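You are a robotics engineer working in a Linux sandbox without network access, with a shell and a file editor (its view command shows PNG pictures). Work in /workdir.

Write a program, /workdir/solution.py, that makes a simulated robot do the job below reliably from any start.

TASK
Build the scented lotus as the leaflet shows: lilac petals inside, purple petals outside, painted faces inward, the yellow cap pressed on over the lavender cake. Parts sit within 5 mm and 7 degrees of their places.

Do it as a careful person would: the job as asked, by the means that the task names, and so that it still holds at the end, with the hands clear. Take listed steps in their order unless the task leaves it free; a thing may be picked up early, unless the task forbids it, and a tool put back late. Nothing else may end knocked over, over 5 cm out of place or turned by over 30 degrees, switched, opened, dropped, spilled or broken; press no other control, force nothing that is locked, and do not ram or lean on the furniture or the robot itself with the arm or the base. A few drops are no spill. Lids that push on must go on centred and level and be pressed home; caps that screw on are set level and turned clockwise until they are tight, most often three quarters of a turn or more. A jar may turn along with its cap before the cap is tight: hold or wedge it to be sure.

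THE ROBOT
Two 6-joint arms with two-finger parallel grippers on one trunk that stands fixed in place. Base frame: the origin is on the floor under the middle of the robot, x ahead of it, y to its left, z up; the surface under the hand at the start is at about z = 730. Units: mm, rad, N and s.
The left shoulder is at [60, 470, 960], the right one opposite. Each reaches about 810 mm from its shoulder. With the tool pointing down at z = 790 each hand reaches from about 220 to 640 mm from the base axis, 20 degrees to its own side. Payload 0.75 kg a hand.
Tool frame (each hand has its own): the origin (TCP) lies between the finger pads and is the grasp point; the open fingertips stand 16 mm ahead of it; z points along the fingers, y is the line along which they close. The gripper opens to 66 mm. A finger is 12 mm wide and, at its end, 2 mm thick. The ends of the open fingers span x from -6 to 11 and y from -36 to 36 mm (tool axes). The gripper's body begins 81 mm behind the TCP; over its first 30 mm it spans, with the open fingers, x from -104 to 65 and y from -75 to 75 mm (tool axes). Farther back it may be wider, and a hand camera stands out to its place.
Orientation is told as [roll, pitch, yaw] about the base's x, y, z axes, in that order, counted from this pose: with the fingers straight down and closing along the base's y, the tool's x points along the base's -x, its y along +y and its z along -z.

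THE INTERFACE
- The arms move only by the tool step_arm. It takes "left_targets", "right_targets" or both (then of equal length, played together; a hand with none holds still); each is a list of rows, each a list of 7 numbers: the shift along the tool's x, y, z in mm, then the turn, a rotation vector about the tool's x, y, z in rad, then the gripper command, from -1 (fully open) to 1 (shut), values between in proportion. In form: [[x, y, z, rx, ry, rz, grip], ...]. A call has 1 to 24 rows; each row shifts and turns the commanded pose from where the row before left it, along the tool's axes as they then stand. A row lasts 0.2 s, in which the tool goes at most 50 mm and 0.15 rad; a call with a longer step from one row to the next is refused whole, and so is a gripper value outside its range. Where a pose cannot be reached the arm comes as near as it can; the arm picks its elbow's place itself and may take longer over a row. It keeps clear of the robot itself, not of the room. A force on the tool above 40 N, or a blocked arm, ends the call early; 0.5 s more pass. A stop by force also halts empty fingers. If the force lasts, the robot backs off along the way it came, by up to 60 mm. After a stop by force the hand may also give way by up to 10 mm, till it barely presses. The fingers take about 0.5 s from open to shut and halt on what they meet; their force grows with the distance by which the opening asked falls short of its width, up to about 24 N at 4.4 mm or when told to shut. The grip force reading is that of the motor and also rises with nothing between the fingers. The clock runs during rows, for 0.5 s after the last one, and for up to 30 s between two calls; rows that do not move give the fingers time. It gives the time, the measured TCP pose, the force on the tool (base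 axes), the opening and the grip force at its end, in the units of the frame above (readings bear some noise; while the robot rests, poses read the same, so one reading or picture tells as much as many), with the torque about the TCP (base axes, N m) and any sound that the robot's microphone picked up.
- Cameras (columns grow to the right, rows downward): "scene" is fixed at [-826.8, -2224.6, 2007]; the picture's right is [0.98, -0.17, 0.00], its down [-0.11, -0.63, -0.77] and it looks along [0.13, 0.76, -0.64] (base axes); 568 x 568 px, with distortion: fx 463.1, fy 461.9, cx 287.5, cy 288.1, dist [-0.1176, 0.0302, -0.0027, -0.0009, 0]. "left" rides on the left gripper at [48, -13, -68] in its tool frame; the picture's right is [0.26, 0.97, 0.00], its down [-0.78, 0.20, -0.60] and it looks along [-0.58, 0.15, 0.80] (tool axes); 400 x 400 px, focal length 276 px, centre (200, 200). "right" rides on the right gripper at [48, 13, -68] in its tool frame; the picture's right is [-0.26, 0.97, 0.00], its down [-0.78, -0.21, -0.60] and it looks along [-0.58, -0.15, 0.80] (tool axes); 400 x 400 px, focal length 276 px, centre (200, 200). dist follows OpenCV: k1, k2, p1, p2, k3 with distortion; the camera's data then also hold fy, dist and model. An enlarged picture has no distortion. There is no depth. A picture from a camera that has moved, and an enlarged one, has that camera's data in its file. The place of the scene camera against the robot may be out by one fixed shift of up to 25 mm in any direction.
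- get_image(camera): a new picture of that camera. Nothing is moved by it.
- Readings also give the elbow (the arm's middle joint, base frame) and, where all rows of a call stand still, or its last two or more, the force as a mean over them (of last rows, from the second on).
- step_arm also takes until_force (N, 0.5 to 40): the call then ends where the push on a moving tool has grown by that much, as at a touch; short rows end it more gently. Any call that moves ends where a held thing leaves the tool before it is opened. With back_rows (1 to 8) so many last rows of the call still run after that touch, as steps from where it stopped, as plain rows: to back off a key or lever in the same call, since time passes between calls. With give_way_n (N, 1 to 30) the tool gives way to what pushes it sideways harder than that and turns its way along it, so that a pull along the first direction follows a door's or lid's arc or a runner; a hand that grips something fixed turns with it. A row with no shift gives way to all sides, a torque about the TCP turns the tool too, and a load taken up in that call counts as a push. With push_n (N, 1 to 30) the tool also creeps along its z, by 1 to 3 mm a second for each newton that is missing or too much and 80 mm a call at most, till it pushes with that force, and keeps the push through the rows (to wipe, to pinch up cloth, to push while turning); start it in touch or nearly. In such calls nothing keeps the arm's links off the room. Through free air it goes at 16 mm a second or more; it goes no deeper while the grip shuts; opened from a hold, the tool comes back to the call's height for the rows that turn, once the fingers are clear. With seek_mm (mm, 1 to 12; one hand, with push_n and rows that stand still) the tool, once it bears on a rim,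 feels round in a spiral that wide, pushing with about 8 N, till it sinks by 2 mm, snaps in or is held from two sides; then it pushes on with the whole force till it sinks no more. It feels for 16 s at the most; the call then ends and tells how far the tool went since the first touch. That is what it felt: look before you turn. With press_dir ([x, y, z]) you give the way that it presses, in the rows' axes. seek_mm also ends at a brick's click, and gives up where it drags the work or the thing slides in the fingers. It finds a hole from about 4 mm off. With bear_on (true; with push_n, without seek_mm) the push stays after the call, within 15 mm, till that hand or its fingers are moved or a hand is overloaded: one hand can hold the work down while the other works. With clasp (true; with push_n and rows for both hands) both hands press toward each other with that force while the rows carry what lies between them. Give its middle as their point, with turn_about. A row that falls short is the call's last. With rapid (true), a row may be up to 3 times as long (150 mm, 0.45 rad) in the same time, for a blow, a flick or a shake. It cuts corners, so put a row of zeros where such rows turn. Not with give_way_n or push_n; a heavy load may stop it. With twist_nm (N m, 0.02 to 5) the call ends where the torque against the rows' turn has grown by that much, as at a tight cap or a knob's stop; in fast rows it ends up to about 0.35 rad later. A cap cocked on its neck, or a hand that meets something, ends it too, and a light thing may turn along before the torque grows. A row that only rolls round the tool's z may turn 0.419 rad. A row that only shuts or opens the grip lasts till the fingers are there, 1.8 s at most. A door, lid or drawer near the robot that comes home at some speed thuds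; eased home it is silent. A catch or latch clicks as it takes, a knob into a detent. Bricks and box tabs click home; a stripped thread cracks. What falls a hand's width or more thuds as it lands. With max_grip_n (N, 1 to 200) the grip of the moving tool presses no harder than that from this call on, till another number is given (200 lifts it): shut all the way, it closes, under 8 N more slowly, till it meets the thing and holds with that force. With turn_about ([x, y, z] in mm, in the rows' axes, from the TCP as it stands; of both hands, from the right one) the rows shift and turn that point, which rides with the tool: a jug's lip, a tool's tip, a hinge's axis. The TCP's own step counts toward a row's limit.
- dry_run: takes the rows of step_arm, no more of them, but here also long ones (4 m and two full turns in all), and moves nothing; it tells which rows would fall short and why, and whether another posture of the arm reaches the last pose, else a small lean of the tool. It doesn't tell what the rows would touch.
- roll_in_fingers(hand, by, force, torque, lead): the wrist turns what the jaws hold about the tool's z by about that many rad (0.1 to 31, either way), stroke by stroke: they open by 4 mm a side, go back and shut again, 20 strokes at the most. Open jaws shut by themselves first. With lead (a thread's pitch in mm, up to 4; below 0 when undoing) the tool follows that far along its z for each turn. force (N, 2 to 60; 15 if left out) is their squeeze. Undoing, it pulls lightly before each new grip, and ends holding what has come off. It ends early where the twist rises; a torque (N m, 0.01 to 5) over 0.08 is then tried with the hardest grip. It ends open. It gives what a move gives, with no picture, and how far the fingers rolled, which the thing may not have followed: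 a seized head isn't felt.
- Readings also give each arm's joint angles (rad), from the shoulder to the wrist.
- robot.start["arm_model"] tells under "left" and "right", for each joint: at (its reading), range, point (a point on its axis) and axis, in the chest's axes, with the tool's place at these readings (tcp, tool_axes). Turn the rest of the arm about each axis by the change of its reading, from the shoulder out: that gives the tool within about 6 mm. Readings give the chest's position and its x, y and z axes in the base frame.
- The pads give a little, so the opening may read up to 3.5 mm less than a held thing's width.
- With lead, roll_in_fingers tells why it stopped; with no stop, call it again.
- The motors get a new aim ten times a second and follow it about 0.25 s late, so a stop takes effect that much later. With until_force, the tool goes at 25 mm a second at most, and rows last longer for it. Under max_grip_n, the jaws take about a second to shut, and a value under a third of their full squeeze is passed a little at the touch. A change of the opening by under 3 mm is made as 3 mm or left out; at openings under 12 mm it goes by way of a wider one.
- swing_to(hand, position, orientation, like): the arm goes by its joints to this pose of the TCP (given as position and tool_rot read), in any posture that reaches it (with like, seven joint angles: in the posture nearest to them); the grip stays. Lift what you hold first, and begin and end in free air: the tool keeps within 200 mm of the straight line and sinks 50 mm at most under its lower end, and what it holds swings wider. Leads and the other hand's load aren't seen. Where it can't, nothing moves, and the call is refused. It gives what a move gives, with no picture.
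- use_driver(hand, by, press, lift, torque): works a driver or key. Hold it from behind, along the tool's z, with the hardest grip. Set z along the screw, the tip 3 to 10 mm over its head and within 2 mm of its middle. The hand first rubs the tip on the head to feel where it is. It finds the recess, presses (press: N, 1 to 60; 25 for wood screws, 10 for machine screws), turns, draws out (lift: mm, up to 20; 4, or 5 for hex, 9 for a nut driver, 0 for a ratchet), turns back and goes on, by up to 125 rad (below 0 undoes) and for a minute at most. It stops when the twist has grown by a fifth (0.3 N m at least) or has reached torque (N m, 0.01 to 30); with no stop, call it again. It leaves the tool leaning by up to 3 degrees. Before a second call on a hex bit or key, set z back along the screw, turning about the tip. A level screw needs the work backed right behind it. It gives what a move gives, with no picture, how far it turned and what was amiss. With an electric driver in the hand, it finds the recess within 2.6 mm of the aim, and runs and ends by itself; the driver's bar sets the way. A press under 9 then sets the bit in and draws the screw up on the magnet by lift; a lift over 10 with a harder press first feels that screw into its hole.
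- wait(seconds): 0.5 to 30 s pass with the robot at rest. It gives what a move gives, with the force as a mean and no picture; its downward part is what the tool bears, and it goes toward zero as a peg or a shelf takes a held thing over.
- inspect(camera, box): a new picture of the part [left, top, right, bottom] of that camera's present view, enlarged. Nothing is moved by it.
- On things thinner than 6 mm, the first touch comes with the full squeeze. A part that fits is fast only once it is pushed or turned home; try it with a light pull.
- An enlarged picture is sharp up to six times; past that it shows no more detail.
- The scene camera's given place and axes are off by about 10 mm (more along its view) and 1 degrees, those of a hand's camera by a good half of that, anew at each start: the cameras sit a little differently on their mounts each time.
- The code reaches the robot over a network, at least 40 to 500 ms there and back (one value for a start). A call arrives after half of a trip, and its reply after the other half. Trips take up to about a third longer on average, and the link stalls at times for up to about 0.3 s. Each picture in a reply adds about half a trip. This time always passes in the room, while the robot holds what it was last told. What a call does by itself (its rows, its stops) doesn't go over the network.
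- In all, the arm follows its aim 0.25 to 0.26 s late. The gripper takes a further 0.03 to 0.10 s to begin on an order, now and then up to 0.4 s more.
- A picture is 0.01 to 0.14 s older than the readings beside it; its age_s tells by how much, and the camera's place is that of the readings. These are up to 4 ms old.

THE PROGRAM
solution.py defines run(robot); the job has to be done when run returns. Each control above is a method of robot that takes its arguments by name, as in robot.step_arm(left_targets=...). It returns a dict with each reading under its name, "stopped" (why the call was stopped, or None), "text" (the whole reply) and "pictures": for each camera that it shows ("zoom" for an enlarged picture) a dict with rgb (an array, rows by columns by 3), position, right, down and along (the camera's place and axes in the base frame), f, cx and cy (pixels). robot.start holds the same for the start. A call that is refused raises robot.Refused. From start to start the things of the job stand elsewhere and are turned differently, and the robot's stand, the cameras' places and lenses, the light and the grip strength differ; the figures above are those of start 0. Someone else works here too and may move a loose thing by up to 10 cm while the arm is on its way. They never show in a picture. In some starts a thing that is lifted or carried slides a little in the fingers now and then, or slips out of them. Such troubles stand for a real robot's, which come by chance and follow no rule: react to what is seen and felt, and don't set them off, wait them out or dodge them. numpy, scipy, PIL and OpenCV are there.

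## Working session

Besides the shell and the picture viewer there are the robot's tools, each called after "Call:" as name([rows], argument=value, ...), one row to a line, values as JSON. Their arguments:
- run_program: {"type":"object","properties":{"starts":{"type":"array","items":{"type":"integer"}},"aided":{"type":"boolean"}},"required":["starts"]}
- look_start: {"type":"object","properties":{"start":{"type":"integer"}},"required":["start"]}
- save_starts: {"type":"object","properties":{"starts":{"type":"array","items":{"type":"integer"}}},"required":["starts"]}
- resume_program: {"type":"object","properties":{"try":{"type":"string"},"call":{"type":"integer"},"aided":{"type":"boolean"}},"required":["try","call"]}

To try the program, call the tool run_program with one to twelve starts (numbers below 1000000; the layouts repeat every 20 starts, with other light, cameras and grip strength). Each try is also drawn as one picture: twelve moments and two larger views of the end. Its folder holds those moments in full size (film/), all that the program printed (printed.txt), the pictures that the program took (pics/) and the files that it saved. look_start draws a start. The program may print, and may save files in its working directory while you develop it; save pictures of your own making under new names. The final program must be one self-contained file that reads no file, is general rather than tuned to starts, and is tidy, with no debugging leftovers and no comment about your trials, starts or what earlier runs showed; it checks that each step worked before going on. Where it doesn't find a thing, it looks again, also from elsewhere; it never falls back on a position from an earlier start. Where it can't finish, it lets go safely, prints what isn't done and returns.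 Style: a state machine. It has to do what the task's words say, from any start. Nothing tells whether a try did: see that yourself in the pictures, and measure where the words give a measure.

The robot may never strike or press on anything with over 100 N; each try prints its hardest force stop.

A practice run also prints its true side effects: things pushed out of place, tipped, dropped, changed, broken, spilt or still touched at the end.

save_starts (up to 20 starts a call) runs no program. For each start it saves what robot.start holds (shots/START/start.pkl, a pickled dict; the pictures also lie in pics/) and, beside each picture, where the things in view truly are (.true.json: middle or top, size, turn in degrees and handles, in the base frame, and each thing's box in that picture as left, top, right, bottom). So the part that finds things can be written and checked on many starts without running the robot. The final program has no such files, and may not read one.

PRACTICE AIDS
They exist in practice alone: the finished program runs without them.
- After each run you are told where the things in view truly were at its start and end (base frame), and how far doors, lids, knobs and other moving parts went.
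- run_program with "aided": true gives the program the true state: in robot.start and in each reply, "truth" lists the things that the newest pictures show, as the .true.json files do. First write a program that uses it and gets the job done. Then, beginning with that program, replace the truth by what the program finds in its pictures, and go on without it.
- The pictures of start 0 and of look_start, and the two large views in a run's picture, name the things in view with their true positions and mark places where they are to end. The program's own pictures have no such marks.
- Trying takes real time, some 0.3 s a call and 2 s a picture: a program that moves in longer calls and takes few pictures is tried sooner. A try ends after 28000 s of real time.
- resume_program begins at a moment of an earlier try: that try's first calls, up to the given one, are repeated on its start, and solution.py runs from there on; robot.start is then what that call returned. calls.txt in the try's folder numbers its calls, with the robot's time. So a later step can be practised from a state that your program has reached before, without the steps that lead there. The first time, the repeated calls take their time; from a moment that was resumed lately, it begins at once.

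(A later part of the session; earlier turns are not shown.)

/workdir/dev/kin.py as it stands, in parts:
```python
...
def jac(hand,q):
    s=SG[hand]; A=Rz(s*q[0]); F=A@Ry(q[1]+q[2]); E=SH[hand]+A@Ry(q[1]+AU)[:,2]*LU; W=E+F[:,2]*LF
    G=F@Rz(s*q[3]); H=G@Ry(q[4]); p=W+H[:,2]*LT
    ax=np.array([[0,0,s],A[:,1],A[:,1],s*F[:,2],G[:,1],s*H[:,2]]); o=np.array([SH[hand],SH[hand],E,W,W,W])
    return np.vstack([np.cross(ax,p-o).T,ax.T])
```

```bash
cd /workdir; ls; ls dev tmp runs; cat dev/kin.py; cat dev/h1.py
```

```text
dev
pics
runs
shots
solution.py
start0
tmp
dev:
arm0.py
e2.py
e3.py
e4.py
e5.py
h1.py
kin.py
vis0.py

runs:
002_start1
003_start0
004_start0
005_start0
006_start0
006_start1
006_start26
007_start0

tmp:
V.pkl
ba.py
cal.py
fit.pkl
fit.py
fit2.pkl
fit2.py
fr.py
m.png
m2.png
mont.py
t.py
v0.png
v1.png
v10.png
v2.png
v3.png
v4.png
v5.png
v6.png
v7.png
v8.png
v9.png
import numpy as np
from scipy.spatial.transform import Rotation as Rot
R0=np.diag([-1.,1.,-1.])
def Rx(a): c,s=np.cos(a),np.sin(a); return np.array([[1,0,0],[0,c,-s],[0,s,c]])
def Ry(a): c,s=np.cos(a),np.sin(a); return np.array([[c,0,s],[0,1,0],[-s,0,c]])
def Rz(a): c,s=np.cos(a),np.sin(a); return np.array([[c,-s,0],[s,c,0],[0,0,1]])
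def rot_of(rpy): return Rot.from_euler('xyz',rpy).as_matrix()@R0
def rpy_of(R): return Rot.from_matrix(R@R0).as_euler('xyz')
def rv(R): return Rot.from_matrix(R).as_rotvec()
def ex(v): return Rot.from_rotvec(v).as_matrix()
SH={'left':np.array([60,470,960.]),'right':np.array([60,-470,960.])}
SG={'left':-1,'right':1}
LU=np.hypot(59.55,300); AU=np.arctan2(59.55,300); LF=300.; LT=199.7
LO=np.array([-3.054,-1.815,0.035,-3.054,-1.8326,-3.054]); HI=np.array([3.054,1.2217,3.1067,3.054,2.199,3.054])
def q6(q): return np.array(q,float)[[0,1,3,4,5,6]]
def q7(q): return [float(x) for x in (q[0],q[1],0,q[2],q[3],q[4],q[5])]
def fk(hand,q):
    s=SG[hand]; A=Rz(s*q[0]); F=A@Ry(q[1]+q[2])
    W=SH[hand]+A@Ry(q[1]+AU)[:,2]*LU+F[:,2]*LF
    R=F@Rz(s*q[3])@Ry(q[4])@Rz(s*q[5])
    return W+R[:,2]*LT,R
def ik(hand,p,R):
    s=SG[hand]; W=np.asarray(p)-R[:,2]*LT-SH[hand]
    d=np.linalg.norm(W); c=(d*d-LU*LU-LF*LF)/(2*LU*LF)
    if abs(c)>1: return []
    e=np.arccos(c); az=np.arctan2(W[1],W[0])
    q2=np.arctan2(np.hypot(W[0],W[1]),W[2])-np.arctan2(LF*np.sin(e),LU+LF*c)-AU
    q4=e+AU
    M=(Rz(az)@Ry(q2+q4)).T@R
    b=np.arccos(np.clip(M[2,2],-1,1)); a=np.arctan2(M[1,2],M[0,2]); g=np.arctan2(M[2,1],-M[2,0])
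    w=lambda x:(x+np.pi)%(2*np.pi)-np.pi
    out=[]
    for aa,bb,gg in ((a,b,g),(w(a+np.pi),-b,w(g+np.pi))):
        q=np.array([s*az,q2,q4,s*aa,bb,s*gg])
        if (q>=LO).all() and (q<=HI).all(): out.append(q)
    return out
def jac(hand,q):
    s=SG[hand]; A=Rz(s*q[0]); F=A@Ry(q[1]+q[2]); E=SH[hand]+A@Ry(q[1]+AU)[:,2]*LU; W=E+F[:,2]*LF
    G=F@Rz(s*q[3]); H=G@Ry(q[4]); p=W+H[:,2]*LT
    ax=np.array([[0,0,s],A[:,1],A[:,1],s*F[:,2],G[:,1],s*H[:,2]]); o=np.array([SH[hand],SH[hand],E,W,W,W])
    return np.vstack([np.cross(ax,p-o).T,ax.T])
import pickle
VERBOSE=False
CAMP={'left':np.array([48,-13,-68.]),'right':np.array([48,13,-68.])}
def _cam(r,d,a):
    u,s,v=np.linalg.svd(np.array([r,d,a]).T); return u@v
CAMR={'left':_cam([0.26,0.97,0],[-0.78,0.2,-0.6],[-0.58,0.15,0.8]),'right':_cam([-0.26,0.97,0],[-0.78,-0.21,-0.6],[-0.58,-0.15,0.8])}
class Bot:
    def __init__(s,robot):
        s.r=robot; s.last=robot.start; s.log=[('start',robot.start)]
    def rec(s,tag,r,show=None):
        r=dict(r)
        if 'left_position' in r: s.last=r
        s.log.append((tag,r))
        if show and VERBOSE:
            h=show
            print(len(s.log)-1,tag,'t',r['time'],r[h+'_position'],r[h+'_tool_rot'],'F',r[h+'_wrist_force'],'w',r[h+'_grip_width'],r[h+'_grasp_force'],r['stopped'],[(k,r[k]) for k in r if 'reach' in k or 'sound' in k])
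        return r
    def pose(s,h): return np.array(s.last[h+'_position']),rot_of(s.last[h+'_tool_rot'])
    def q(s,h): return q6(s.last[h+'_joint angles'])
    def rows(s,h,rows,tag='rows',**k):
        return s.rec(tag,s.r.step_arm(**{h+'_targets':[[float(x) for x in r] for r in rows]},**k),h)
    def move(s,h,p,Rb,grip=-1,step=35,**k):
        p0,Ra=s.pose(h); v=rv(Ra.T@Rb)
        n=int(max(np.linalg.norm(np.array(p)-p0)/step,np.linalg.norm(v)/0.12))+1
        rows=[];R=Ra
        for i in range(n):
            rows.append(list(R.T@(np.array(p)-p0)/n)+list(v/n)+[grip]); R=R@ex(v/n)
        for i in range(0,n,24): r=s.rows(h,rows[i:i+24],'move %s'%np.round(p,1),**k)
        return r
    def swing(s,h,q):
        p,R=fk(h,q)
        return s.rec('swing %s %s'%(p.round(1),rpy_of(R).round(3)),s.r.swing_to(hand=h,position=[float(x) for x in p],orientation=[float(x) for x in rpy_of(R)],like=q7(q)),h)
    def img(s,h): return s.rec('img',s.r.get_image(camera=h))['pictures'][h]
    def zoom(s,h,box): return s.rec('zoom',s.r.inspect(camera=h,box=[int(x) for x in box]))['pictures']['zoom']
    def save(s): pickle.dump(s.log,open('log.pkl','wb'))
def look(h,target,az,el,dist,px=(200,110),q0=None,zmin=830):
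    d=-np.array([np.cos(el)*np.cos(az),np.cos(el)*np.sin(az),np.sin(el)])
    c=np.asarray(target)-d*dist
    v=CAMR[h]@np.array([(px[0]-200)/276,(px[1]-200)/276,1]); v/=np.linalg.norm(v)
    A=Rot.align_vectors([d],[v])[0].as_matrix()
    best=None
    for a in np.arange(0,6.28,0.1):
        R=ex(d*a)@A; p=c-R@CAMP[h]
        pts=np.array([[x,y,-81] for x in(-104,65) for y in(-75,75)]+[[0,36,16],[0,-36,16]])@R.T+p
        if pts[:,2].min()<zmin: continue
        for q in ik(h,p,R):
            if q[4]<0.3 or q[2]<0.5 or q[1]>1.15 or abs(q[3])>1.5: continue
            cost=abs(q[3])*0.5+(0 if q0 is None else 0.2*np.abs(q-q0).sum())+3*(1+R[2,2])
            if best is None or cost<best[0]: best=(cost,q)
    return None if best is None else best[1]
```

```bash
cd /workdir; cat dev/arm0.py; cat dev/e5.py; cat dev/vis0.py
```

```text
class Arm:
    def __init__(s,b,h):
        s.b=b; s.h=h; s.qc=s.q.copy(); s.grip=-1.; s.bias=np.zeros((2,6)); s.side=np.zeros(6); s.trace=[]
    @property
    def q(s): return s.b.q(s.h)
    def edges(s,q):
        J=jac(s.h,q); z=fk(s.h,q)[1][:,2]; lev=np.cross(z,[0,0,-1])@J[3:]; a=np.sin(q[1]+AU)
        lo=[-2.7,-26.5-27*a-5*lev[1],-16+2.4*lev[2],-6-6*lev[3],-4.3-7.2*lev[4],-3.5]
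        hi=[2.9,2.5-9*a-2.5*lev[1],-0.5+4*lev[2],6-4*lev[3],4.5-4*lev[4],4]
        return np.array([lo,hi])/1000+s.bias
    def sync(s,q):
        s.b.swing(s.h,q); s.qc=np.array(q)
    def send(s,cmds,grips=None,**k):
        rows=[]; a=fk(s.h,s.qc)
        for i,q in enumerate(cmds):
            c=fk(s.h,q); rows.append([float(x) for x in np.r_[a[1].T@(c[0]-a[0]),rv(a[1].T@c[1]),s.grip if grips is None else grips[i]]]); a=c
        for i in range(0,len(rows),24):
            r=s.b.rec('rows',s.b.r.step_arm(**{s.h+'_targets':rows[i:i+24]},**k))
            if r['stopped'] or any('reach' in x for x in r): print('STOP',r['stopped'],[r[x] for x in r if 'reach' in x]); break
        s.qc=np.array(cmds[-1]); return r
    def follow(s,path,rest=1,learn=True,**k):
        q0=s.q; path=[q0]+list(path); lead=s.qc-q0; cmds=[]; side=np.zeros(6)
        for i,(a,c) in enumerate(zip(path,path[1:])):
            d=c-a; e=s.edges(c); tot=path[min(i+4,len(path)-1)]-path[max(0,min(i,len(path)-5))]
            side=np.where(np.abs(tot)>0.0007,np.sign(tot),side)
            lead=np.where(side>0,e[1],np.where(side<0,e[0],np.clip(lead,e[0],e[1])))
            if i==0: cmds.append(a+lead)
            cmds.append(c+lead)
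        r=s.send(cmds+[cmds[-1]]*rest,**k)
        q=s.q; e=s.edges(q); goal=path[-1]
        s.trace.append((q0,goal,q,s.qc.copy(),side,e))
        if learn:
            for j in range(6):
                if side[j]==0: continue
                i=int(side[j]>0); moved=(q[j]-q0[j])*side[j]>0.001
                s.bias[i,j]+=(0.4 if moved else 0.7)*(goal[j]-q[j])
        return r
    def joint_move(s,q,speed=1.0,**k):
        q0=s.q; t=np.linspace(0,1,21); P=[fk(s.h,q0+(q-q0)*u) for u in t]
        L=max(max(np.linalg.norm(c[0]-a[0])/38,np.linalg.norm(rv(a[1].T@c[1]))/0.115) for a,c in zip(P,P[1:]))*20/speed
        n=int(L)+1; w=np.r_[0.4,np.ones(n-1),0.5,0.2] if n>1 else np.array([0.6,0.4]); u=np.cumsum(w)/w.sum()
        return s.follow([q0+(q-q0)*x for x in u],**k)
    def line(s,p,R,step=15,**k):
        q=s.q; p0,Ra=fk(s.h,q); v=rv(R@Ra.T); n=int(max(np.linalg.norm(p-p0)/step,np.linalg.norm(v)/0.1))+1; path=[]
        for i in range(1,n+1):
            q=min(ik(s.h,p0+(p-p0)*i/n,ex(v*i/n)@Ra),key=lambda x:np.abs(x-q).sum()); path.append(q)
        return s.follow(path,**k)
    def set_grip(s,g,n=4,**k):
        s.grip=g; return s.send([s.qc]*n,**k)
def run(robot):
    b=Bot(robot); rng=np.random.default_rng(2); L=Arm(b,'left'); Rr=Arm(b,'right')
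    try:
        for A in (L,Rr):
            h=A.h; A.sync(A.q)
            q=ik(h,[430,-SG[h]*90,960],Rz(SG[h]*0.5)@Ry(-0.45)@R0)[0]
            A.joint_move(q)
            for g in (-1,-0.5,0,0.5,0.8,1):
                A.set_grip(g); b.img(h); b.zoom(h,[50,60,350,360] if g<0.2 else [130,100,270,240])
            A.set_grip(-1)
            for t in range(10):
                goal=q+rng.normal(size=6)*0.01
                for it in range(4):
                    d=goal-A.q; d[np.abs(d)<0.0012]=0
                    A.follow([A.q+d*0.5,A.q+d])
            A.joint_move(ik(h,[300,-SG[h]*250,1060],R0)[0])
    finally:
        b.save(); pickle.dump((L.trace,Rr.trace),open('trace.pkl','wb'))
import cv2
from kin import *
class View:
    def __init__(s,P):
        s.rgb=P['rgb']; s.f=P['f']; s.c=np.array([P['cx'],P['cy']])-0.5
        u,_,v=np.linalg.svd(np.array([P['right'],P['down'],P['along']]).T); s.C=u@v; s.pos=np.array(P['position'])
        a=s.rgb.astype(np.float32); r,g,b=a[...,0],a[...,1],a[...,2]
        s.im=cv2.GaussianBlur(np.dstack([0.3*r+0.5*g+0.2*b,0.7*(g-0.5*(r+b)),0.4*(r-b)]),(0,0),0.8)
    def proj(s,Y): return Y[...,:2]/Y[...,2:]*s.f+s.c
def seg(a,b,n1,n2,kind,bright=None,step=2.0,trim=0.8,n=None):
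    a,b=np.asarray(a,float),np.asarray(b,float); L=np.linalg.norm(b-a); t=(b-a)/L
    n=n or max(1,int((L-2*trim)/step)); P=a+np.outer(trim+(np.arange(n)+.5)/n*(L-2*trim),t)
    return np.hstack([P,np.tile(np.r_[t,n1,n2,np.zeros(3) if bright is None else bright,kind],(n,1))])
def circ(r,z,n1,n2,kind,bright=(0,0),n=60):
    a=(np.arange(n)+.5)*2*np.pi/n; e=np.c_[np.cos(a),np.sin(a),0*a]; Z=np.array([0,0,1.]); v=lambda m: m[0]*e+m[1]*Z
    return np.hstack([v((r,z)),np.cross(Z,e),v(n1),v(n2),v(bright),np.full((n,1),kind)])
def moved(E,R,t):
    E=E.copy(); E[:,:15]=(E[:,:15].reshape(-1,5,3)@R.T).reshape(-1,15); E[:,:3]+=t; return E
PAR=dict(ri=40.5,zi=49.2,ti=10.,ro=74.5,zo=46.7,to=35.,W0=14.1,D0=5.1,W1=12.6,D1=3.6,W2=11.,D2=2.1,c=3.,W3=14.,D3=5.,zd=20.,zr=34.,r0=25.,r1=23.2,r2=21.6,cr=2.5,r3=24.8,zc=15.,Rt=87.,zb=0.)
def socket(p,k):
    r,z,t=(p['ri'],p['zi'],p['ti']) if k%2==0 else (p['ro'],p['zo'],p['to'])
    A=Rz(np.radians(36*k)); return A@Ry(np.radians(t)),A@[r,0,z]
def base_model(p):
    E=[]; solids=[]; Z=np.array([0,0,1.])
    for k in range(10):
        M,c=socket(p,k); e=[]
        for ax,sg in ((0,1),(0,-1),(1,1),(1,-1)):
            o=np.eye(3)[ax]*sg; t=np.eye(3)[1-ax]; ch=-o*.88+Z*.47; n=8 if ax==0 else 3
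            def line(i,z):
                h=(p['D%d'%i],p['W%d'%i]); return o*h[ax]-t*h[1-ax]+Z*z,o*h[ax]+t*h[1-ax]+Z*z
            e+=[seg(*line(0,0),Z,o,0,-o,n=n,trim=1.8),seg(*line(1,0),Z,ch,0,o,n=n),seg(*line(2,-p['c']),ch,ch,2,o,n=n-(ax==1))]
            up=M[2]; drop=lambda x: x-Z*((c[2]+x@up-p['zd'])/up[2])
            a,b=line(3,-4); e.append(seg(drop(a),drop(b),o,up,1,n=n))
            if ax==0:
                e+=[seg(a,drop(a),o,-t,0,n=7),seg(b,drop(b),o,t,0,n=7)]
        E.append(moved(np.vstack(e),M,c))
        solids.append((M,c,np.array([-p['D3']+.3,-p['W3']+.3,-45]),np.array([p['D3']-.3,p['W3']-.3,-.3])))
    E+=[circ(p['r0'],p['zr'],(0,1),(1,0),0,(-1,0),48),circ(p['r1'],p['zr'],(0,1),(-.8,.6),0,(1,0),48),circ(p['r2'],p['zr']-p['cr'],(-.8,.6),(-.8,.6),3,(1,0),48),
        circ(p['r2'],p['zd'],(-1,0),(0,1),1,(-1,0),48),circ(p['r3'],p['zd'],(1,0),(0,1),1,(1,0),48),
        circ(92,p['zb'],(1,0),(1,0),0,n=140),circ(92,p['zc'],(1,0),(.7,.7),0,n=140),circ(p['Rt'],p['zd'],(0,1),(.7,.7),0,n=140)]
    return np.vstack(E),solids
def visible(E,solids,eye):
    d=eye-E[:,:3]; L=np.linalg.norm(d,axis=1); d/=L[:,None]
    f1=(E[:,6:9]*d).sum(1); f2=(E[:,9:12]*d).sum(1); kind=E[:,15]
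    ok=np.where(kind==1,np.minimum(f1,f2),np.maximum(f1,f2))>0.08
    skip=np.where(kind==2,6.,0.3)
    for M,c,lo,hi in solids:
        o=(E[:,:3]-c)@M; v=d@M+1e-9; a=(lo-o)/v; b=(hi-o)/v
        t0=np.minimum(a,b).max(1); t1=np.maximum(a,b).min(1)
        ok&=~((t0<t1)&(t1>skip)&(t0<L))
    return ok
def find(view,E,R,t,K):
    """E in object frame; (R,t) object->camera. returns index, u, n, cand offsets, strengths"""
    Y=E[:,:3]@R.T+t; u=view.proj(Y); tg=view.proj(Y+0.3*E[:,3:6]@R.T)-u; ln=np.linalg.norm(tg,axis=1); tg/=ln[:,None]+1e-9
    H,W=view.im.shape[:2]
    i=np.nonzero((u>3).all(1)&(u[:,0]<W-4)&(u[:,1]<H-4)&(Y[:,2]>20)&(ln>0.06*view.f/Y[:,2]))[0]
    if len(i)==0: return None
    u,tg,Y=u[i],tg[i],Y[i]; n=np.c_[-tg[:,1],tg[:,0]]
    pol=((view.proj(Y+0.3*E[i,12:15]@R.T)-u)*n).sum(1); pol=np.sign(pol)*(np.abs(pol)>1e-6)
    k=np.arange(-K-2,K+3); prof=0; sp=np.clip(0.5*ln[i]/0.3,0.7,3)[:,None]
    for a in (-1.5,-.5,.5,1.5):
        m=((u+a*sp*tg)[:,None]+k[None,:,None]*n[:,None]).astype(np.float32)
        prof=prof+cv2.remap(view.im,m[...,0],m[...,1],cv2.INTER_LINEAR,borderMode=cv2.BORDER_REPLICATE)/4
    g=(prof[:,2:]-prof[:,:-2])/2; S=np.linalg.norm(g,axis=2)
    S=S*np.where(pol[:,None]*g[...,0]<0,0.4,1)
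    a,b,c=S[:,:-2],S[:,1:-1],S[:,2:]; pk=(b>a)&(b>=c)
    off=np.arange(-K,K+1)+np.where(pk,0.5*(a-c)/(a-2*b+c-1e-9),0)
    st=np.where(pk,b,0); top=np.argsort(-st,1)[:,:5]
    return i,u,n,np.take_along_axis(off,top,1),np.take_along_axis(st,top,1)
def assign(off,st,pred,sig):
    q=st**2/(st**2+2.0**2); w=q*np.exp(-0.5*((off-pred[:,None])/sig)**2); tot=w.sum(1)
    return (w*off).sum(1)/(tot+1e-12),tot/(tot+0.15)*np.sqrt(q.max(1))
def track(views,E,solids,R,t,sigs,prior=(10,0.05)):
    R0_,t0_=R,t
    for sig in sigs:
        Ev=E[visible(E,solids,-R.T@t)]; data=[]
        for v in views:
            s=max(sig*v.f/np.linalg.norm(t),0.7)
            m=find(v,Ev,R,t,int(2.5*s+2))
            if m is None: continue
            i,u,n,off,st=m; X=Ev[i,:3]@R.T; Y=X+t
            G=np.c_[n,-(n*Y[:,:2]).sum(1)/Y[:,2]]*(v.f/Y[:,2:]); data.append((np.c_[G,np.cross(X,G)],off,st,s))
        x=np.zeros(6); x0=np.r_[t0_-t,rv(R0_@R.T)]; Pi=np.diag([prior[0]**-2]*3+[prior[1]**-2]*3)
        for it in range(5):
            H=Pi.copy(); b=Pi@x0; ws=[]
            for J,off,st,s in data:
                y,w=assign(off,st,J@x,s); ws.append(w); w=w/s**2*0.25; H+=J.T@(J*w[:,None]); b+=J.T@(w*y)
            x=np.linalg.solve(H,b)
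        t=t+x[:3]; R=ex(x[3:])@R
    return R,t,np.concatenate(ws).mean()
def draw(view,E,solids,R,t,z=2,gain=1.6):
    im=cv2.resize(np.clip(view.rgb*gain,0,255).astype(np.uint8),None,fx=z,fy=z,interpolation=cv2.INTER_CUBIC)
    Ev=E[visible(E,solids,-R.T@t)]
    for u in (view.proj(Ev[:,:3]@R.T+t)+.5)*z-.5: cv2.circle(im,tuple((u*16).astype(int)),16,(255,0,0),-1,cv2.LINE_AA,4)
    return im
```

```bash
cd /workdir; cat tmp/mont.py; cat > tmp/t.py <<'E'
import pickle,numpy as np,sys
sys.path.insert(0,'dev')
from kin import *
np.set_printoptions(precision=1,suppress=True,linewidth=200)
T=pickle.load(open('runs/007_start0/trace.pkl','rb'))
for h,tr in zip(('left','right'),T):
    print(h)
    for i,(q0,goal,q,qc,side,e) in enumerate(tr[:42]):
        J=jac(h,q); d=J@(q-goal)
        print(i,(goal-q0)*1e3,(q-goal)*1e3,d[:3],(qc-q)*1e3)
E
python3 tmp/t.py; ls runs/007_start0 runs/007_start0/pics start0/pics
```

```text
import sys, numpy as np
from PIL import Image, ImageDraw
def mont(files, out, cols=4, size=400, labels=None):
    ims=[Image.open(f).convert('RGB') if isinstance(f,str) else Image.fromarray(f) for f in files]
    rows=(len(ims)+cols-1)//cols
    M=Image.new('RGB',(cols*size,rows*size))
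    for i,im in enumerate(ims):
        s=size/max(im.size)
        im=im.resize((int(im.size[0]*s),int(im.size[1]*s)),Image.LANCZOS)
        d=ImageDraw.Draw(im)
        lab=labels[i] if labels else (files[i][-34:] if isinstance(files[i],str) else str(i))
        d.text((3,3),lab,fill=(255,255,0))
        M.paste(im,((i%cols)*size,(i//cols)*size))
    M.save(out)
if __name__=='__main__':
    mont(sys.argv[4:],sys.argv[1],int(sys.argv[2]),int(sys.argv[3]))
left
0 [ 176.8  339.9   27.2 -195.7 -796.  -227.3] [ 1.2  1.1  7.8 -6.3  0.   0.3] [-1.1  1.7 -3.3] [ 1.7 -4.3 -6.7 -0.6 -7.1 -3.8]
1 [  0.   -9.3 -16.9 -18.1  28.   18.2] [ 0.  -4.7  2.9  0.1  2.   2.8] [-0.7  0.9  1.2] [  1.7 -37.8 -18.   -4.6   0.9   1.2]
2 [ 0.   4.7 -2.9  0.  -2.  -2.8] [ 0.  -0.7 -0.1 -3.  -7.  -2.2] [ 1.1 -0.8  1. ] [  1.7  -2.9 -16.1  -1.5  -0.1  -1.4]
3 [0.  0.  0.  2.9 7.  2.2] [ 0.   1.  -4.   6.1  2.   2.8] [-0.3 -1.   0.6] [  1.7  -4.3 -12.1  -0.8   0.1   0. ]
4 [ 0.   0.   4.1 -6.1 -2.  -2.8] [ 0.   2.  -4.1  6.1  2.  -4.2] [-0.3 -1.1  0.1] [  1.7  -6.3   2.1 -10.7  -6.3   1.4]
5 [ -4.4  10.7  11.   12.7 -10.3 -10.4] [ 2.4  3.3 -2.  -2.7  1.3  5.4] [-0.4 -0.8 -1. ] [-5.1 -6.7  2.8  5.7 -6.9 -6.4]
6 [-2.4 -3.3  2.   2.7 -1.3 -5.4] [-0.6  3.3 -0.   2.3 -0.7  0.4] [ 0.  -0.1 -1.8] [ -3.1 -44.2   1.6   1.8  -5.4  -3.6]
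7 [ 0.  -3.3  0.  -2.3  0.   0. ] [-2.   1.3  0.  -4.7  0.  -7. ] [ 1.3  1.2 -0.6] [ -1.1 -44.5   1.6  -4.   -5.4   3.6]
8 [ 2.6 -1.3  0.   4.7  0.   6.6] [-0.6  0.3  3.   1.3 -3.  -3.6] [-0.2  0.2 -1.1] [  3.  -44.   -1.4   1.9  -2.4   5.4]
9 [  0.  -16.   -1.2   3.3   0.    0. ] [ 0.   0.  -6.8  3.7  1.   2. ] [ 0.6 -1.5  2.3] [  2.6 -43.6  -9.4  -1.1  -3.4   1.2]
10 [ 0.   0.   6.8 -3.7 -1.6 -1.3] [ 1.  -4.  -3.8 -2.3 -3.4 -1.7] [ 0.9 -1.4  3.9] [  1.6 -39.6   5.4  -4.5  -2.5  -1.7]
11 [0.  4.  3.8 2.3 3.4 1.7] [ 0.   2.   3.2  4.7  3.6 -3.7] [-1.5  0.7 -2.7] [ 1.6 -6.6 -0.1 -3.6 -2.3  6.8]
12 [ 0.  -2.  -3.2 -4.7 -3.6  3.7] [ 0.   2.  -3.8  1.7  0.6 -1.7] [ 0.4 -0.8  0.2] [  1.6 -45.6  -9.7  -7.6  -5.2   7.4]
13 [ 4.1 -3.   7.6  0.  -2.7 11.8] [ 1.9 -3.   2.4 -5.  -3.3  9.2] [-0.2 -0.3  1.1] [  0.7 -41.9  -0.5  -1.6  -1.5  -2.7]
14 [-1.9  3.  -2.4  6.2  3.3 -9.2] [-2.1 -1.   1.4  0.8  0.7 -3.8] [ 0.4  1.1 -0.1] [ -1.4  -4.4 -13.3  -1.6  -0.8   1.1]
15 [ 2.1  0.  -1.4  0.   0.   3.8] [ 1.9  2.  -0.6  0.   2.   2.2] [-0.8 -0.5 -1. ] [ -0.   -7.  -11.9  -1.6  -2.8   0.6]
16 [-1.9  0.   0.   0.  -2.7 -2.2] [-2.1  0.  -2.   3.  -1.3 -1.8] [ 0.9 -0.1  0.8] [-0.5 -7.  -9.9 -4.6 -2.2  0.7]
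17 [ -9.3  15.7  14.8 -22.1 -19.3 -17.3] [ 0.3  1.3 -2.8 -3.9  2.3  0.3] [0.6 0.1 0.3] [-2.1 -6.4  3.7 -2.7 -5.2 -0.8]
18 [ 0.  -1.3  2.8  3.9 -2.3  0. ] [-1.   0.3 -0.8 -1.9  2.3 -2. ] [0.5 0.8 0. ] [ -0.9 -44.4   2.8   0.8  -6.2   1.4]
19 [ 0.   0.   0.   1.9 -2.3  1.7] [ 0.   0.   2.   3.1 -1.7 -1.7] [-0.6 -0.1 -0.7] [ -0.9 -44.2   0.3  -3.4  -3.8   3.6]
20 [ 0.   0.  -1.2 -3.1  1.7  1.7] [-2.  -2.  -0.8  5.1 -1.7 -6.7] [ 0.5 -0.1  1.3] [  1.1 -42.2 -11.5 -10.2   1.3   9.7]
21 [21.2 -4.8 -9.  18.5 21.1 24.6] [-0.2 -0.2  2.  -4.5 -2.1  4.4] [ 0.5  0.6 -0.3] [  1.3 -43.8 -14.    3.    2.9   3.3]
22 [ 0.   0.  -2.   4.5  2.1 -4.4] [ 2.  -2.   2.  -4.5 -2.1  6.4] [-0.4 -0.2  0.6] [ -0.8 -41.8 -14.8   4.8   3.7  -7. ]
23 [-1.8  2.2 -2.   4.5  2.1 -6.4] [ 1.8  0.8 -7.  -1.5  6.9  4.4] [ 0.  -0.8  1.7] [-3.7 -6.4 -7.2  4.9 -3.8 -9.5]
24 [-1.8  0.   7.   1.5 -6.9 -4.4] [-0.2  0.   0.   3.5 -5.1 -7.6] [ 0.2 -1.   0.3] [-2.9 -6.4  2.3  0.5  0.3  0.7]
25 [ -9.9   6.6 -22.1 -14.9   5.4  22.7] [ 0.9  6.4 -4.9 -6.1  4.6  1.3] [ 0.8 -0.  -1.8] [ -3.9 -12.4  -6.5  -2.6  -4.3   4.7]
26 [ 0.  -6.4  4.9  6.1 -4.6 -1.3] [-2.   2.4  2.1  0.9 -2.4  1.3] [ 0.5  0.7 -1.9] [ -1.4 -46.6   0.3   1.7  -0.5  -5.1]
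27 [ 0.  -2.4 -2.1  0.   2.4 -1.3] [ 0.   2.4 -1.9  2.  -0.4 -1.7] [ 0.1 -0.6 -0.6] [ -1.4 -47.5  -7.5  -0.3  -1.2  -2.9]
28 [ 0.  -2.4  1.9 -2.9  0.   1.7] [-1.   0.4 -1.9  2.9  0.  -4.7] [ 0.4 -0.3  0.4] [ -0.4 -47.2   3.4  -9.1  -1.4  10.2]
29 [ -3.8 -19.9   7.6  11.   -4.4   0. ] [-2.2 -4.1  4.4  1.  -0.6  6. ] [-0.   1.5  0.5] [ -1.2 -42.5  -1.5   1.2  -1.4   2.8]
30 [ 2.2  4.1 -4.4  0.   0.  -6. ] [-2.2 -2.1  3.4  4.   2.  -4. ] [-0.4  1.4 -0.4] [  3.4  -6.3 -12.   -2.8  -3.5  -0. ]
31 [ 2.2  2.1 -3.4 -5.  -1.4  4. ] [-0.2 -1.1 -0.6  1.   1.4 -2. ] [-0.1  0.1  0.7] [  2.9  -6.5 -10.4  -9.2  -3.2  10.8]
32 [ 0.   0.   0.   0.  -1.4  2. ] [ 0.   0.  -2.  -3.   1.4  0. ] [0.6 0.1 0.7] [ 2.8 -7.2 -8.4 -5.6 -4.1  9.6]
33 [-10.9  23.2  18.6 -21.9   2.5   0. ] [ 0.9  1.8 -2.6 -8.1 -2.5  6. ] [ 1.3 -0.5  0.4] [-3.5 -9.   3.5 -0.6  1.2  3.6]
34 [ 0.  -1.8  2.6  8.1  2.5 -7.1] [-2.  -0.2 -0.6 -1.1  0.5  2.1] [0.9 0.8 0.3] [ -0.9 -45.1   2.6   2.9  -0.1  -4.5]
35 [ 0.   0.   0.   0.   0.  -2.1] [0.  0.  1.  0.  0.  2.1] [-0.2  0.2 -0.4] [ -0.9 -45.1   1.2   2.2  -0.1  -5.3]
36 [ 0.   0.   0.   0.   0.  -2.1] [ 0.  -2.   0.   4.   0.  -5.9] [-0.5 -0.4  0.9] [ -0.9 -43.1   1.2  -1.8  -0.1   1.2]
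37 [ 20.7   0.   13.   14.   -4.8 -14. ] [ 0.3  0.  -2.  -2.  -0.2  1. ] [ 0.5 -0.4  0.8] [  2.5 -43.1   4.2   4.3  -3.2  -3.3]
38 [0. 0. 2. 2. 0. 0.] [ 2. -1.  0. -2. -2.  0.] [-0.3 -0.9  0.7] [  0.5 -42.1   2.9   5.1  -1.2  -2.7]
39 [-2.3  1.9  0.   2.   2.2  0. ] [ -3.7  -1.9   7.    8.   -4.2 -10. ] [-0.4  1.4 -1.4] [ 0.8 -6.  -4.1 -3.5  4.4  7.3]
40 [ 3.7  1.9 -7.  -8.   4.2  9. ] [-1.7 -0.9  5.  -0.  -0.2  8. ] [-0.2  1.6 -1.3] [  4.4  -5.7 -15.9  -5.4   3.4   1.6]
41 [-113.1 -473.1  177.8  195.   675.9  291.9] [ 2.1  0.1 -1.8  2.  -1.9  3.1] [-0.2 -1.3  0.5] [ -3.5 -31.3   3.3  -0.1   6.6   3.3]
right
0 [-200.2   37.9  427.2 -195.7 -899.  -601.3] [-0.8  2.1  5.8 -8.3 -7.   0.3] [ 1.  -1.1 -2.5] [-1.9 -5.3 -4.7  1.4 -0.1 -3.8]
1 [  7.3  -8.1 -12.6   3.2  13.5  -5.9] [ 1.7 -3.9  4.6  6.8  2.5 -1.1] [-2.5 -0.1 -0. ] [  1.2 -38.6 -19.6  -1.4   0.4  -2.5]
2 [-1.7  3.9 -4.6 -6.8 -2.5  0. ] [-0.3  1.1 -0.4  1.8  2.5 -2. ] [-0.3 -0.3 -0.6] [ -2.1  -5.1 -16.4  -5.3  -6.8  -0.5]
3 [ 0.   0.   0.  -1.8 -2.5  3.1] [ 0.   2.  -2.  -3.2 -4.5  3.9] [1.2 0.8 0.1] [ -2.1  -7.1 -14.4  -1.1  -1.6   0.1]
4 [ 0.  -3.1  2.4  3.2  4.5 -3.9] [ 0.   1.1 -0.4  1.8 -0.5  2.9] [-0.1  0.3 -0.4] [ -2.1 -42.   -0.8   0.9   2.4  -6.1]
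5 [-21.5 -23.4  14.2   0.    9.1   7.6] [-0.5  2.4 -6.2  3.   2.9 -4.6] [0.6 0.9 0.7] [ -1.7 -43.3   5.2  -2.1  -0.8   7.1]
6 [ 0.  -2.4  6.2 -3.  -2.9  4.6] [-2.   0.4 -2.2  5.   5.9 -4.6] [-0.1 -0.7 -0. ] [  0.3 -42.3   3.6  -8.  -10.2   8.9]
7 [ 2.5  0.   2.2 -5.  -5.9  4.6] [-0.5 -2.  -2.2  5.  -1.1  0.4] [0.1 0.9 1.8] [  2.7 -40.    4.5 -11.5  -7.4   7.2]
8 [ 0.   1.6  2.2 -5.   0.   0. ] [ 1.   0.4  2.8 -7.  -7.   6. ] [ 0.7  0.2 -0.5] [ 1.4 -4.7  1.1 -3.  -0.4  1.2]
9 [  7.4  28.7 -15.6  -6.3 -15.9  11.4] [-0.4  3.3 -7.4 -0.7  5.9  0.6] [0.9 0.3 0.6] [  2.8  -8.   -9.2  -6.5 -13.9   6.8]
10 [ 0.  -3.3  7.4  0.  -5.9  0. ] [ 0.  -0.7  1.6 -4.  -3.1  8. ] [ 0.5 -0.2  0.2] [  2.6 -42.    1.2  -2.5  -7.3  -1.2]
11 [ 0.   0.  -1.6  4.7  3.1 -8.6] [ 0.  -3.  -0.4  2.3  0.9 -8.4] [-0.3  0.2  1.6] [  2.6 -39.  -13.3  -0.3   0.    4. ]
12 [ 0.   3.7  0.  -2.3  0.   8.4] [ 2.   1.3 -1.  -9.7  3.   8.6] [ 0.3 -0.4 -0.2] [  0.6  -7.3 -12.3   2.8  -3.   -1.4]
13 [  9.4  -1.9   0.   15.4  13.9 -27.3] [ 2.6 -0.1  0.   0.6 -1.9  3.3] [-0.9  1.3  0.2] [ -0.1 -42.3 -12.3   0.5   2.5  -4.3]
14 [-2.6  0.   0.   0.   1.9 -3.3] [-0.4 -2.  -2.   3.  -1.9 -3.7] [0.3 0.8 1.9] [ -1.7 -40.3 -10.3  -2.5   3.3   1.4]
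15 [ 0.   2.1  1.4 -3.6  1.9  3.7] [-2.  -0.1  1.6 -1.4  2.1  3.3] [ 0.4 -1.5 -0.6] [ 0.3 -6.4  0.5 -1.6  0.6  0.4]
16 [ 2.4  0.  -1.6  1.4 -2.1 -3.3] [-0.4  2.   0.6 -1.4 -2.9  0.3] [ 0.5  0.1 -1. ] [  1.9  -8.5 -14.1   2.2  -6.2  -1.2]
17 [-10.8  -7.4  -6.9  10.2   5.3  -7.6] [-2.2  0.4 -0.1 -1.2  2.7 -1.4] [ 0.7 -1.3 -0.3] [  0.3 -42.7 -13.8   3.   -0.9   0.4]
18 [ 2.2  0.   0.   0.  -2.7  1.4] [-0.2 -2.  -4.   2.   2.7  3.6] [0.2 0.5 2.3] [  1.9 -40.4  -9.8   0.3 -10.7  -1.2]
19 [ 0.   1.6  4.1  0.  -2.7 -3.6] [ 2.  -1.6  4.9  1.  -9.3 -3.4] [-0.8  1.3 -0.3] [-0.2 -4.9 -3.4 -0.7 -0.6  2.9]
20 [-1.8  1.6 -4.9 -1.8  9.3  3.4] [-0.2  0.4  0.9  1.8  1.7 -8.4] [-0.5 -0.3 -0.7] [ -0.8  -5.8 -14.7  -4.2  -1.    9.3]
21 [ 22.1  -5.8   9.7 -12.1 -15.3  17.2] [-1.1 -1.2 -2.7  2.1  2.3  3.8] [ 0.4 -0.   1.4] [  2.9 -41.1   2.3  -5.8  -8.5   3. ]
22 [ 0.   1.2  2.7 -2.1 -2.3 -3.8] [ 0.   0.8  1.3  0.1 -5.7 -0.2] [ 0.3  0.7 -0.4] [ 2.2 -6.2 -0.6 -4.6 -1.4  1.1]
23 [ 0.   0.  -1.3  0.   5.7  0. ] [ 4.   3.  -2.7 -7.  -0.7  6. ] [-0.2  1.5 -0.3] [ -1.8  -9.2 -11.5   2.4   0.8  -4.9]
24 [-2.9 -3.8  2.7  6.9  0.  -5.8] [ 2.9  0.8 -2.7 -1.9  2.   1.8] [-0.6  1.1  0.5] [ -3.8 -42.6   2.9   4.2  -1.7  -0.8]
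25 [-21.5   0.   -5.6   2.1 -14.7  -4.9] [-3.5 -2.  -1.4  8.9  7.7 -9.1] [-0.3 -1.4  0.7] [  0.5 -40.2 -11.6  -5.9 -12.7   9.4]
26 [ 3.5  0.   1.4 -8.9 -7.7  9.1] [-1.5 -2.   0.6 -0.1  1.7  1.9] [ 0.3 -0.9  0.7] [  3.7 -38.2   1.6  -4.5  -9.8   3.4]
27 [ 1.5  2.9  0.   0.  -1.7 -1.9] [ 0.5 -2.9  4.  -3.  -5.3  2.9] [-0.  -0.1  0.6] [ 2.2 -3.  -2.4 -1.5 -3.5  1. ]
28 [ 0.   2.9 -4.6  3.1  5.3 -2.9] [ 1.   4.1 -2.4 -2.1  5.7 -0.1] [-0.3 -0.2 -1.7] [  1.2  -7.9 -10.    1.5  -5.5   2. ]
29 [ 6.8 12.  15.7 34.9 13.2 -1.8] [ 0.2  4.  -8.7  2.1  3.8 -3.2] [0.8 1.4 0.7] [ 2.4 -9.5 10.4 -1.8 -5.8  5.1]
30 [ 0.  -4.   8.7 -2.1 -3.8  3.2] [ 0.   2.  -0.7 -2.9  0.8  1.8] [ 0.4 -0.3 -0.8] [  2.4 -44.4   5.9  -1.6  -7.2   2.7]
31 [ 0.  -2.   0.   2.9  0.  -1.8] [ 2.  -1.   4.   2.1 -4.   3.8] [-1.3  0.7 -0.7] [  0.4 -42.2   1.5  -2.6  -2.7  -0.6]
32 [-2.2  0.  -3.3 -2.1  3.2 -3.8] [ 0.2 -2.   1.3 -1.9 -1.2 -0.2] [ 0.1 -0.2  0.7] [ -1.8 -40.2 -12.9  -1.4  -2.3   0.7]
33 [ 14.5 -16.6   1.9 -32.3   1.5 -15. ] [-1.5 -1.4  3.1  8.3 -1.5 -2. ] [-0.8 -0.2 -0.5] [  4.  -41.    2.5 -11.   -1.5   2.6]
34 [ 1.5  1.4 -3.1 -8.3  1.5  2. ] [-0.5 -1.4  0.1 -0.7 -1.5  1. ] [ 0.4 -0.   0.9] [  3.6  -5.5 -12.2  -5.3  -0.5   2.8]
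35 [0.  1.4 0.  0.  1.5 0. ] [ 0.   0.6  0.   0.  -3.5 -3. ] [ 0.3  0.6 -0. ] [  3.3  -6.5 -12.1  -5.3   2.6   5.8]
36 [0.  0.  0.  0.  3.5 2. ] [ 0.   2.  -6.   0.   5.5 -2. ] [0.5 0.3 0.7] [ 3.3 -8.5 -6.1 -5.3 -3.9  5.5]
37 [ -9.2   6.3 -13.5  27.1  -1.4  22.2] [ 1.2  2.7 -3.5 -4.1 -0.6 -1.2] [0.7 0.9 0.1] [-2.8 -8.9 -8.6  2.7 -6.2  6. ]
38 [ 0.  -2.7  3.5  4.1  0.   0. ] [ 0.   0.7 -3.5 -1.1  0.  -2. ] [0.7 0.6 1. ] [ -2.1 -42.7   7.9   1.3  -6.2   7.3]
39 [0.  0.  3.5 0.  0.  3.2] [-2.   0.  -1.5  0.   0.  -0.2] [ 1.  -0.4  0.6] [ -0.1 -42.3   8.3   0.7  -6.2   5.5]
40 [0.  0.  1.5 0.  0.  0. ] [0.  0.  1.5 0.  0.  4. ] [-0.2 -0.3 -0.5] [ -0.1 -42.3   6.    0.7  -6.2   1.4]
41 [-122.1 -463.1  214.8  182.   665.9  287.9] [-3.9  0.1  5.2  5.  -5.9 -4.9] [ 0.3 -0.1 -1.6] [  1.8 -28.6   0.   -3.8   6.8  10.3]
runs/007_start0:
calls.txt
film
film.png
log.pkl
pics
printed.txt
solution.py
trace.pkl

runs/007_start0/pics:
000_left.json
000_left.png
000_right.json
000_right.png
000_scene.json
000_scene.png
005_left.json
005_left.png
006_zoom.json
006_zoom.png
008_left.json
008_left.png
009_zoom.json
009_zoom.png
011_left.json
011_left.png
012_zoom.json
012_zoom.png
015_left.json
015_left.png
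016_zoom.json
016_zoom.png
018_left.json
018_left.png
019_zoom.json
019_zoom.png
021_left.json
021_left.png
022_zoom.json
022_zoom.png
080_right.json
080_right.png
081_zoom.json
081_zoom.png
083_right.json
083_right.png
084_zoom.json
084_zoom.png
087_right.json
087_right.png
088_zoom.json
088_zoom.png
090_right.json
090_right.png
091_zoom.json
091_zoom.png
093_right.json
093_right.png
094_zoom.json
094_zoom.png
097_right.json
097_right.png
098_zoom.json
098_zoom.png

start0/pics:
000_left.json
000_left.png
000_right.json
000_right.png
000_scene.json
000_scene.png
```

View /workdir/start0/pics/000_scene.png

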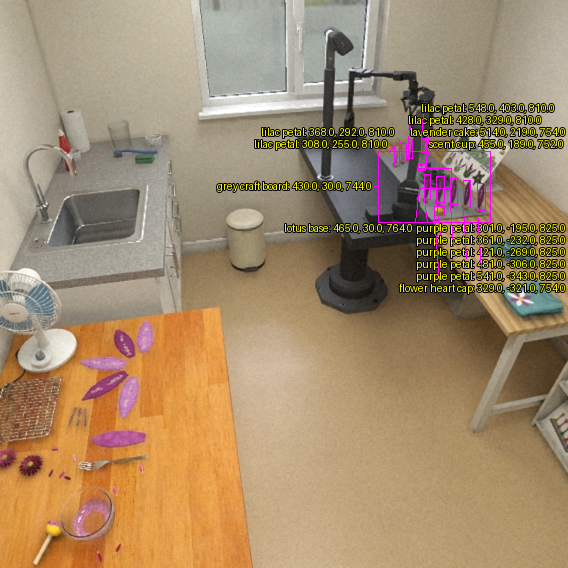

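```bash
cd /workdir; ls runs/005_start0/pics | grep png | tr '\n' ' '; python3 tmp/mont.py tmp/m.png 4 400 $(ls runs/005_start0/pics/*.png | grep -v scene | head -16); python3 tmp/mont.py tmp/m2.png 4 400 $(ls runs/005_start0/pics/*.png | grep -v scene | tail -n +17 | head -16)
```

```text
000_left.png 000_right.png 000_scene.png 002_left.png 003_zoom.png 005_left.png 006_zoom.png 009_right.png 010_left.png 011_zoom.png 013_left.png 014_zoom.png 019_left.png 020_zoom.png 022_right.png 023_zoom.png 027_right.png 028_zoom.png 033_left.png 034_zoom.png 036_right.png 037_zoom.png 043_right.png 044_zoom.png 046_right.png 047_zoom.png 
```

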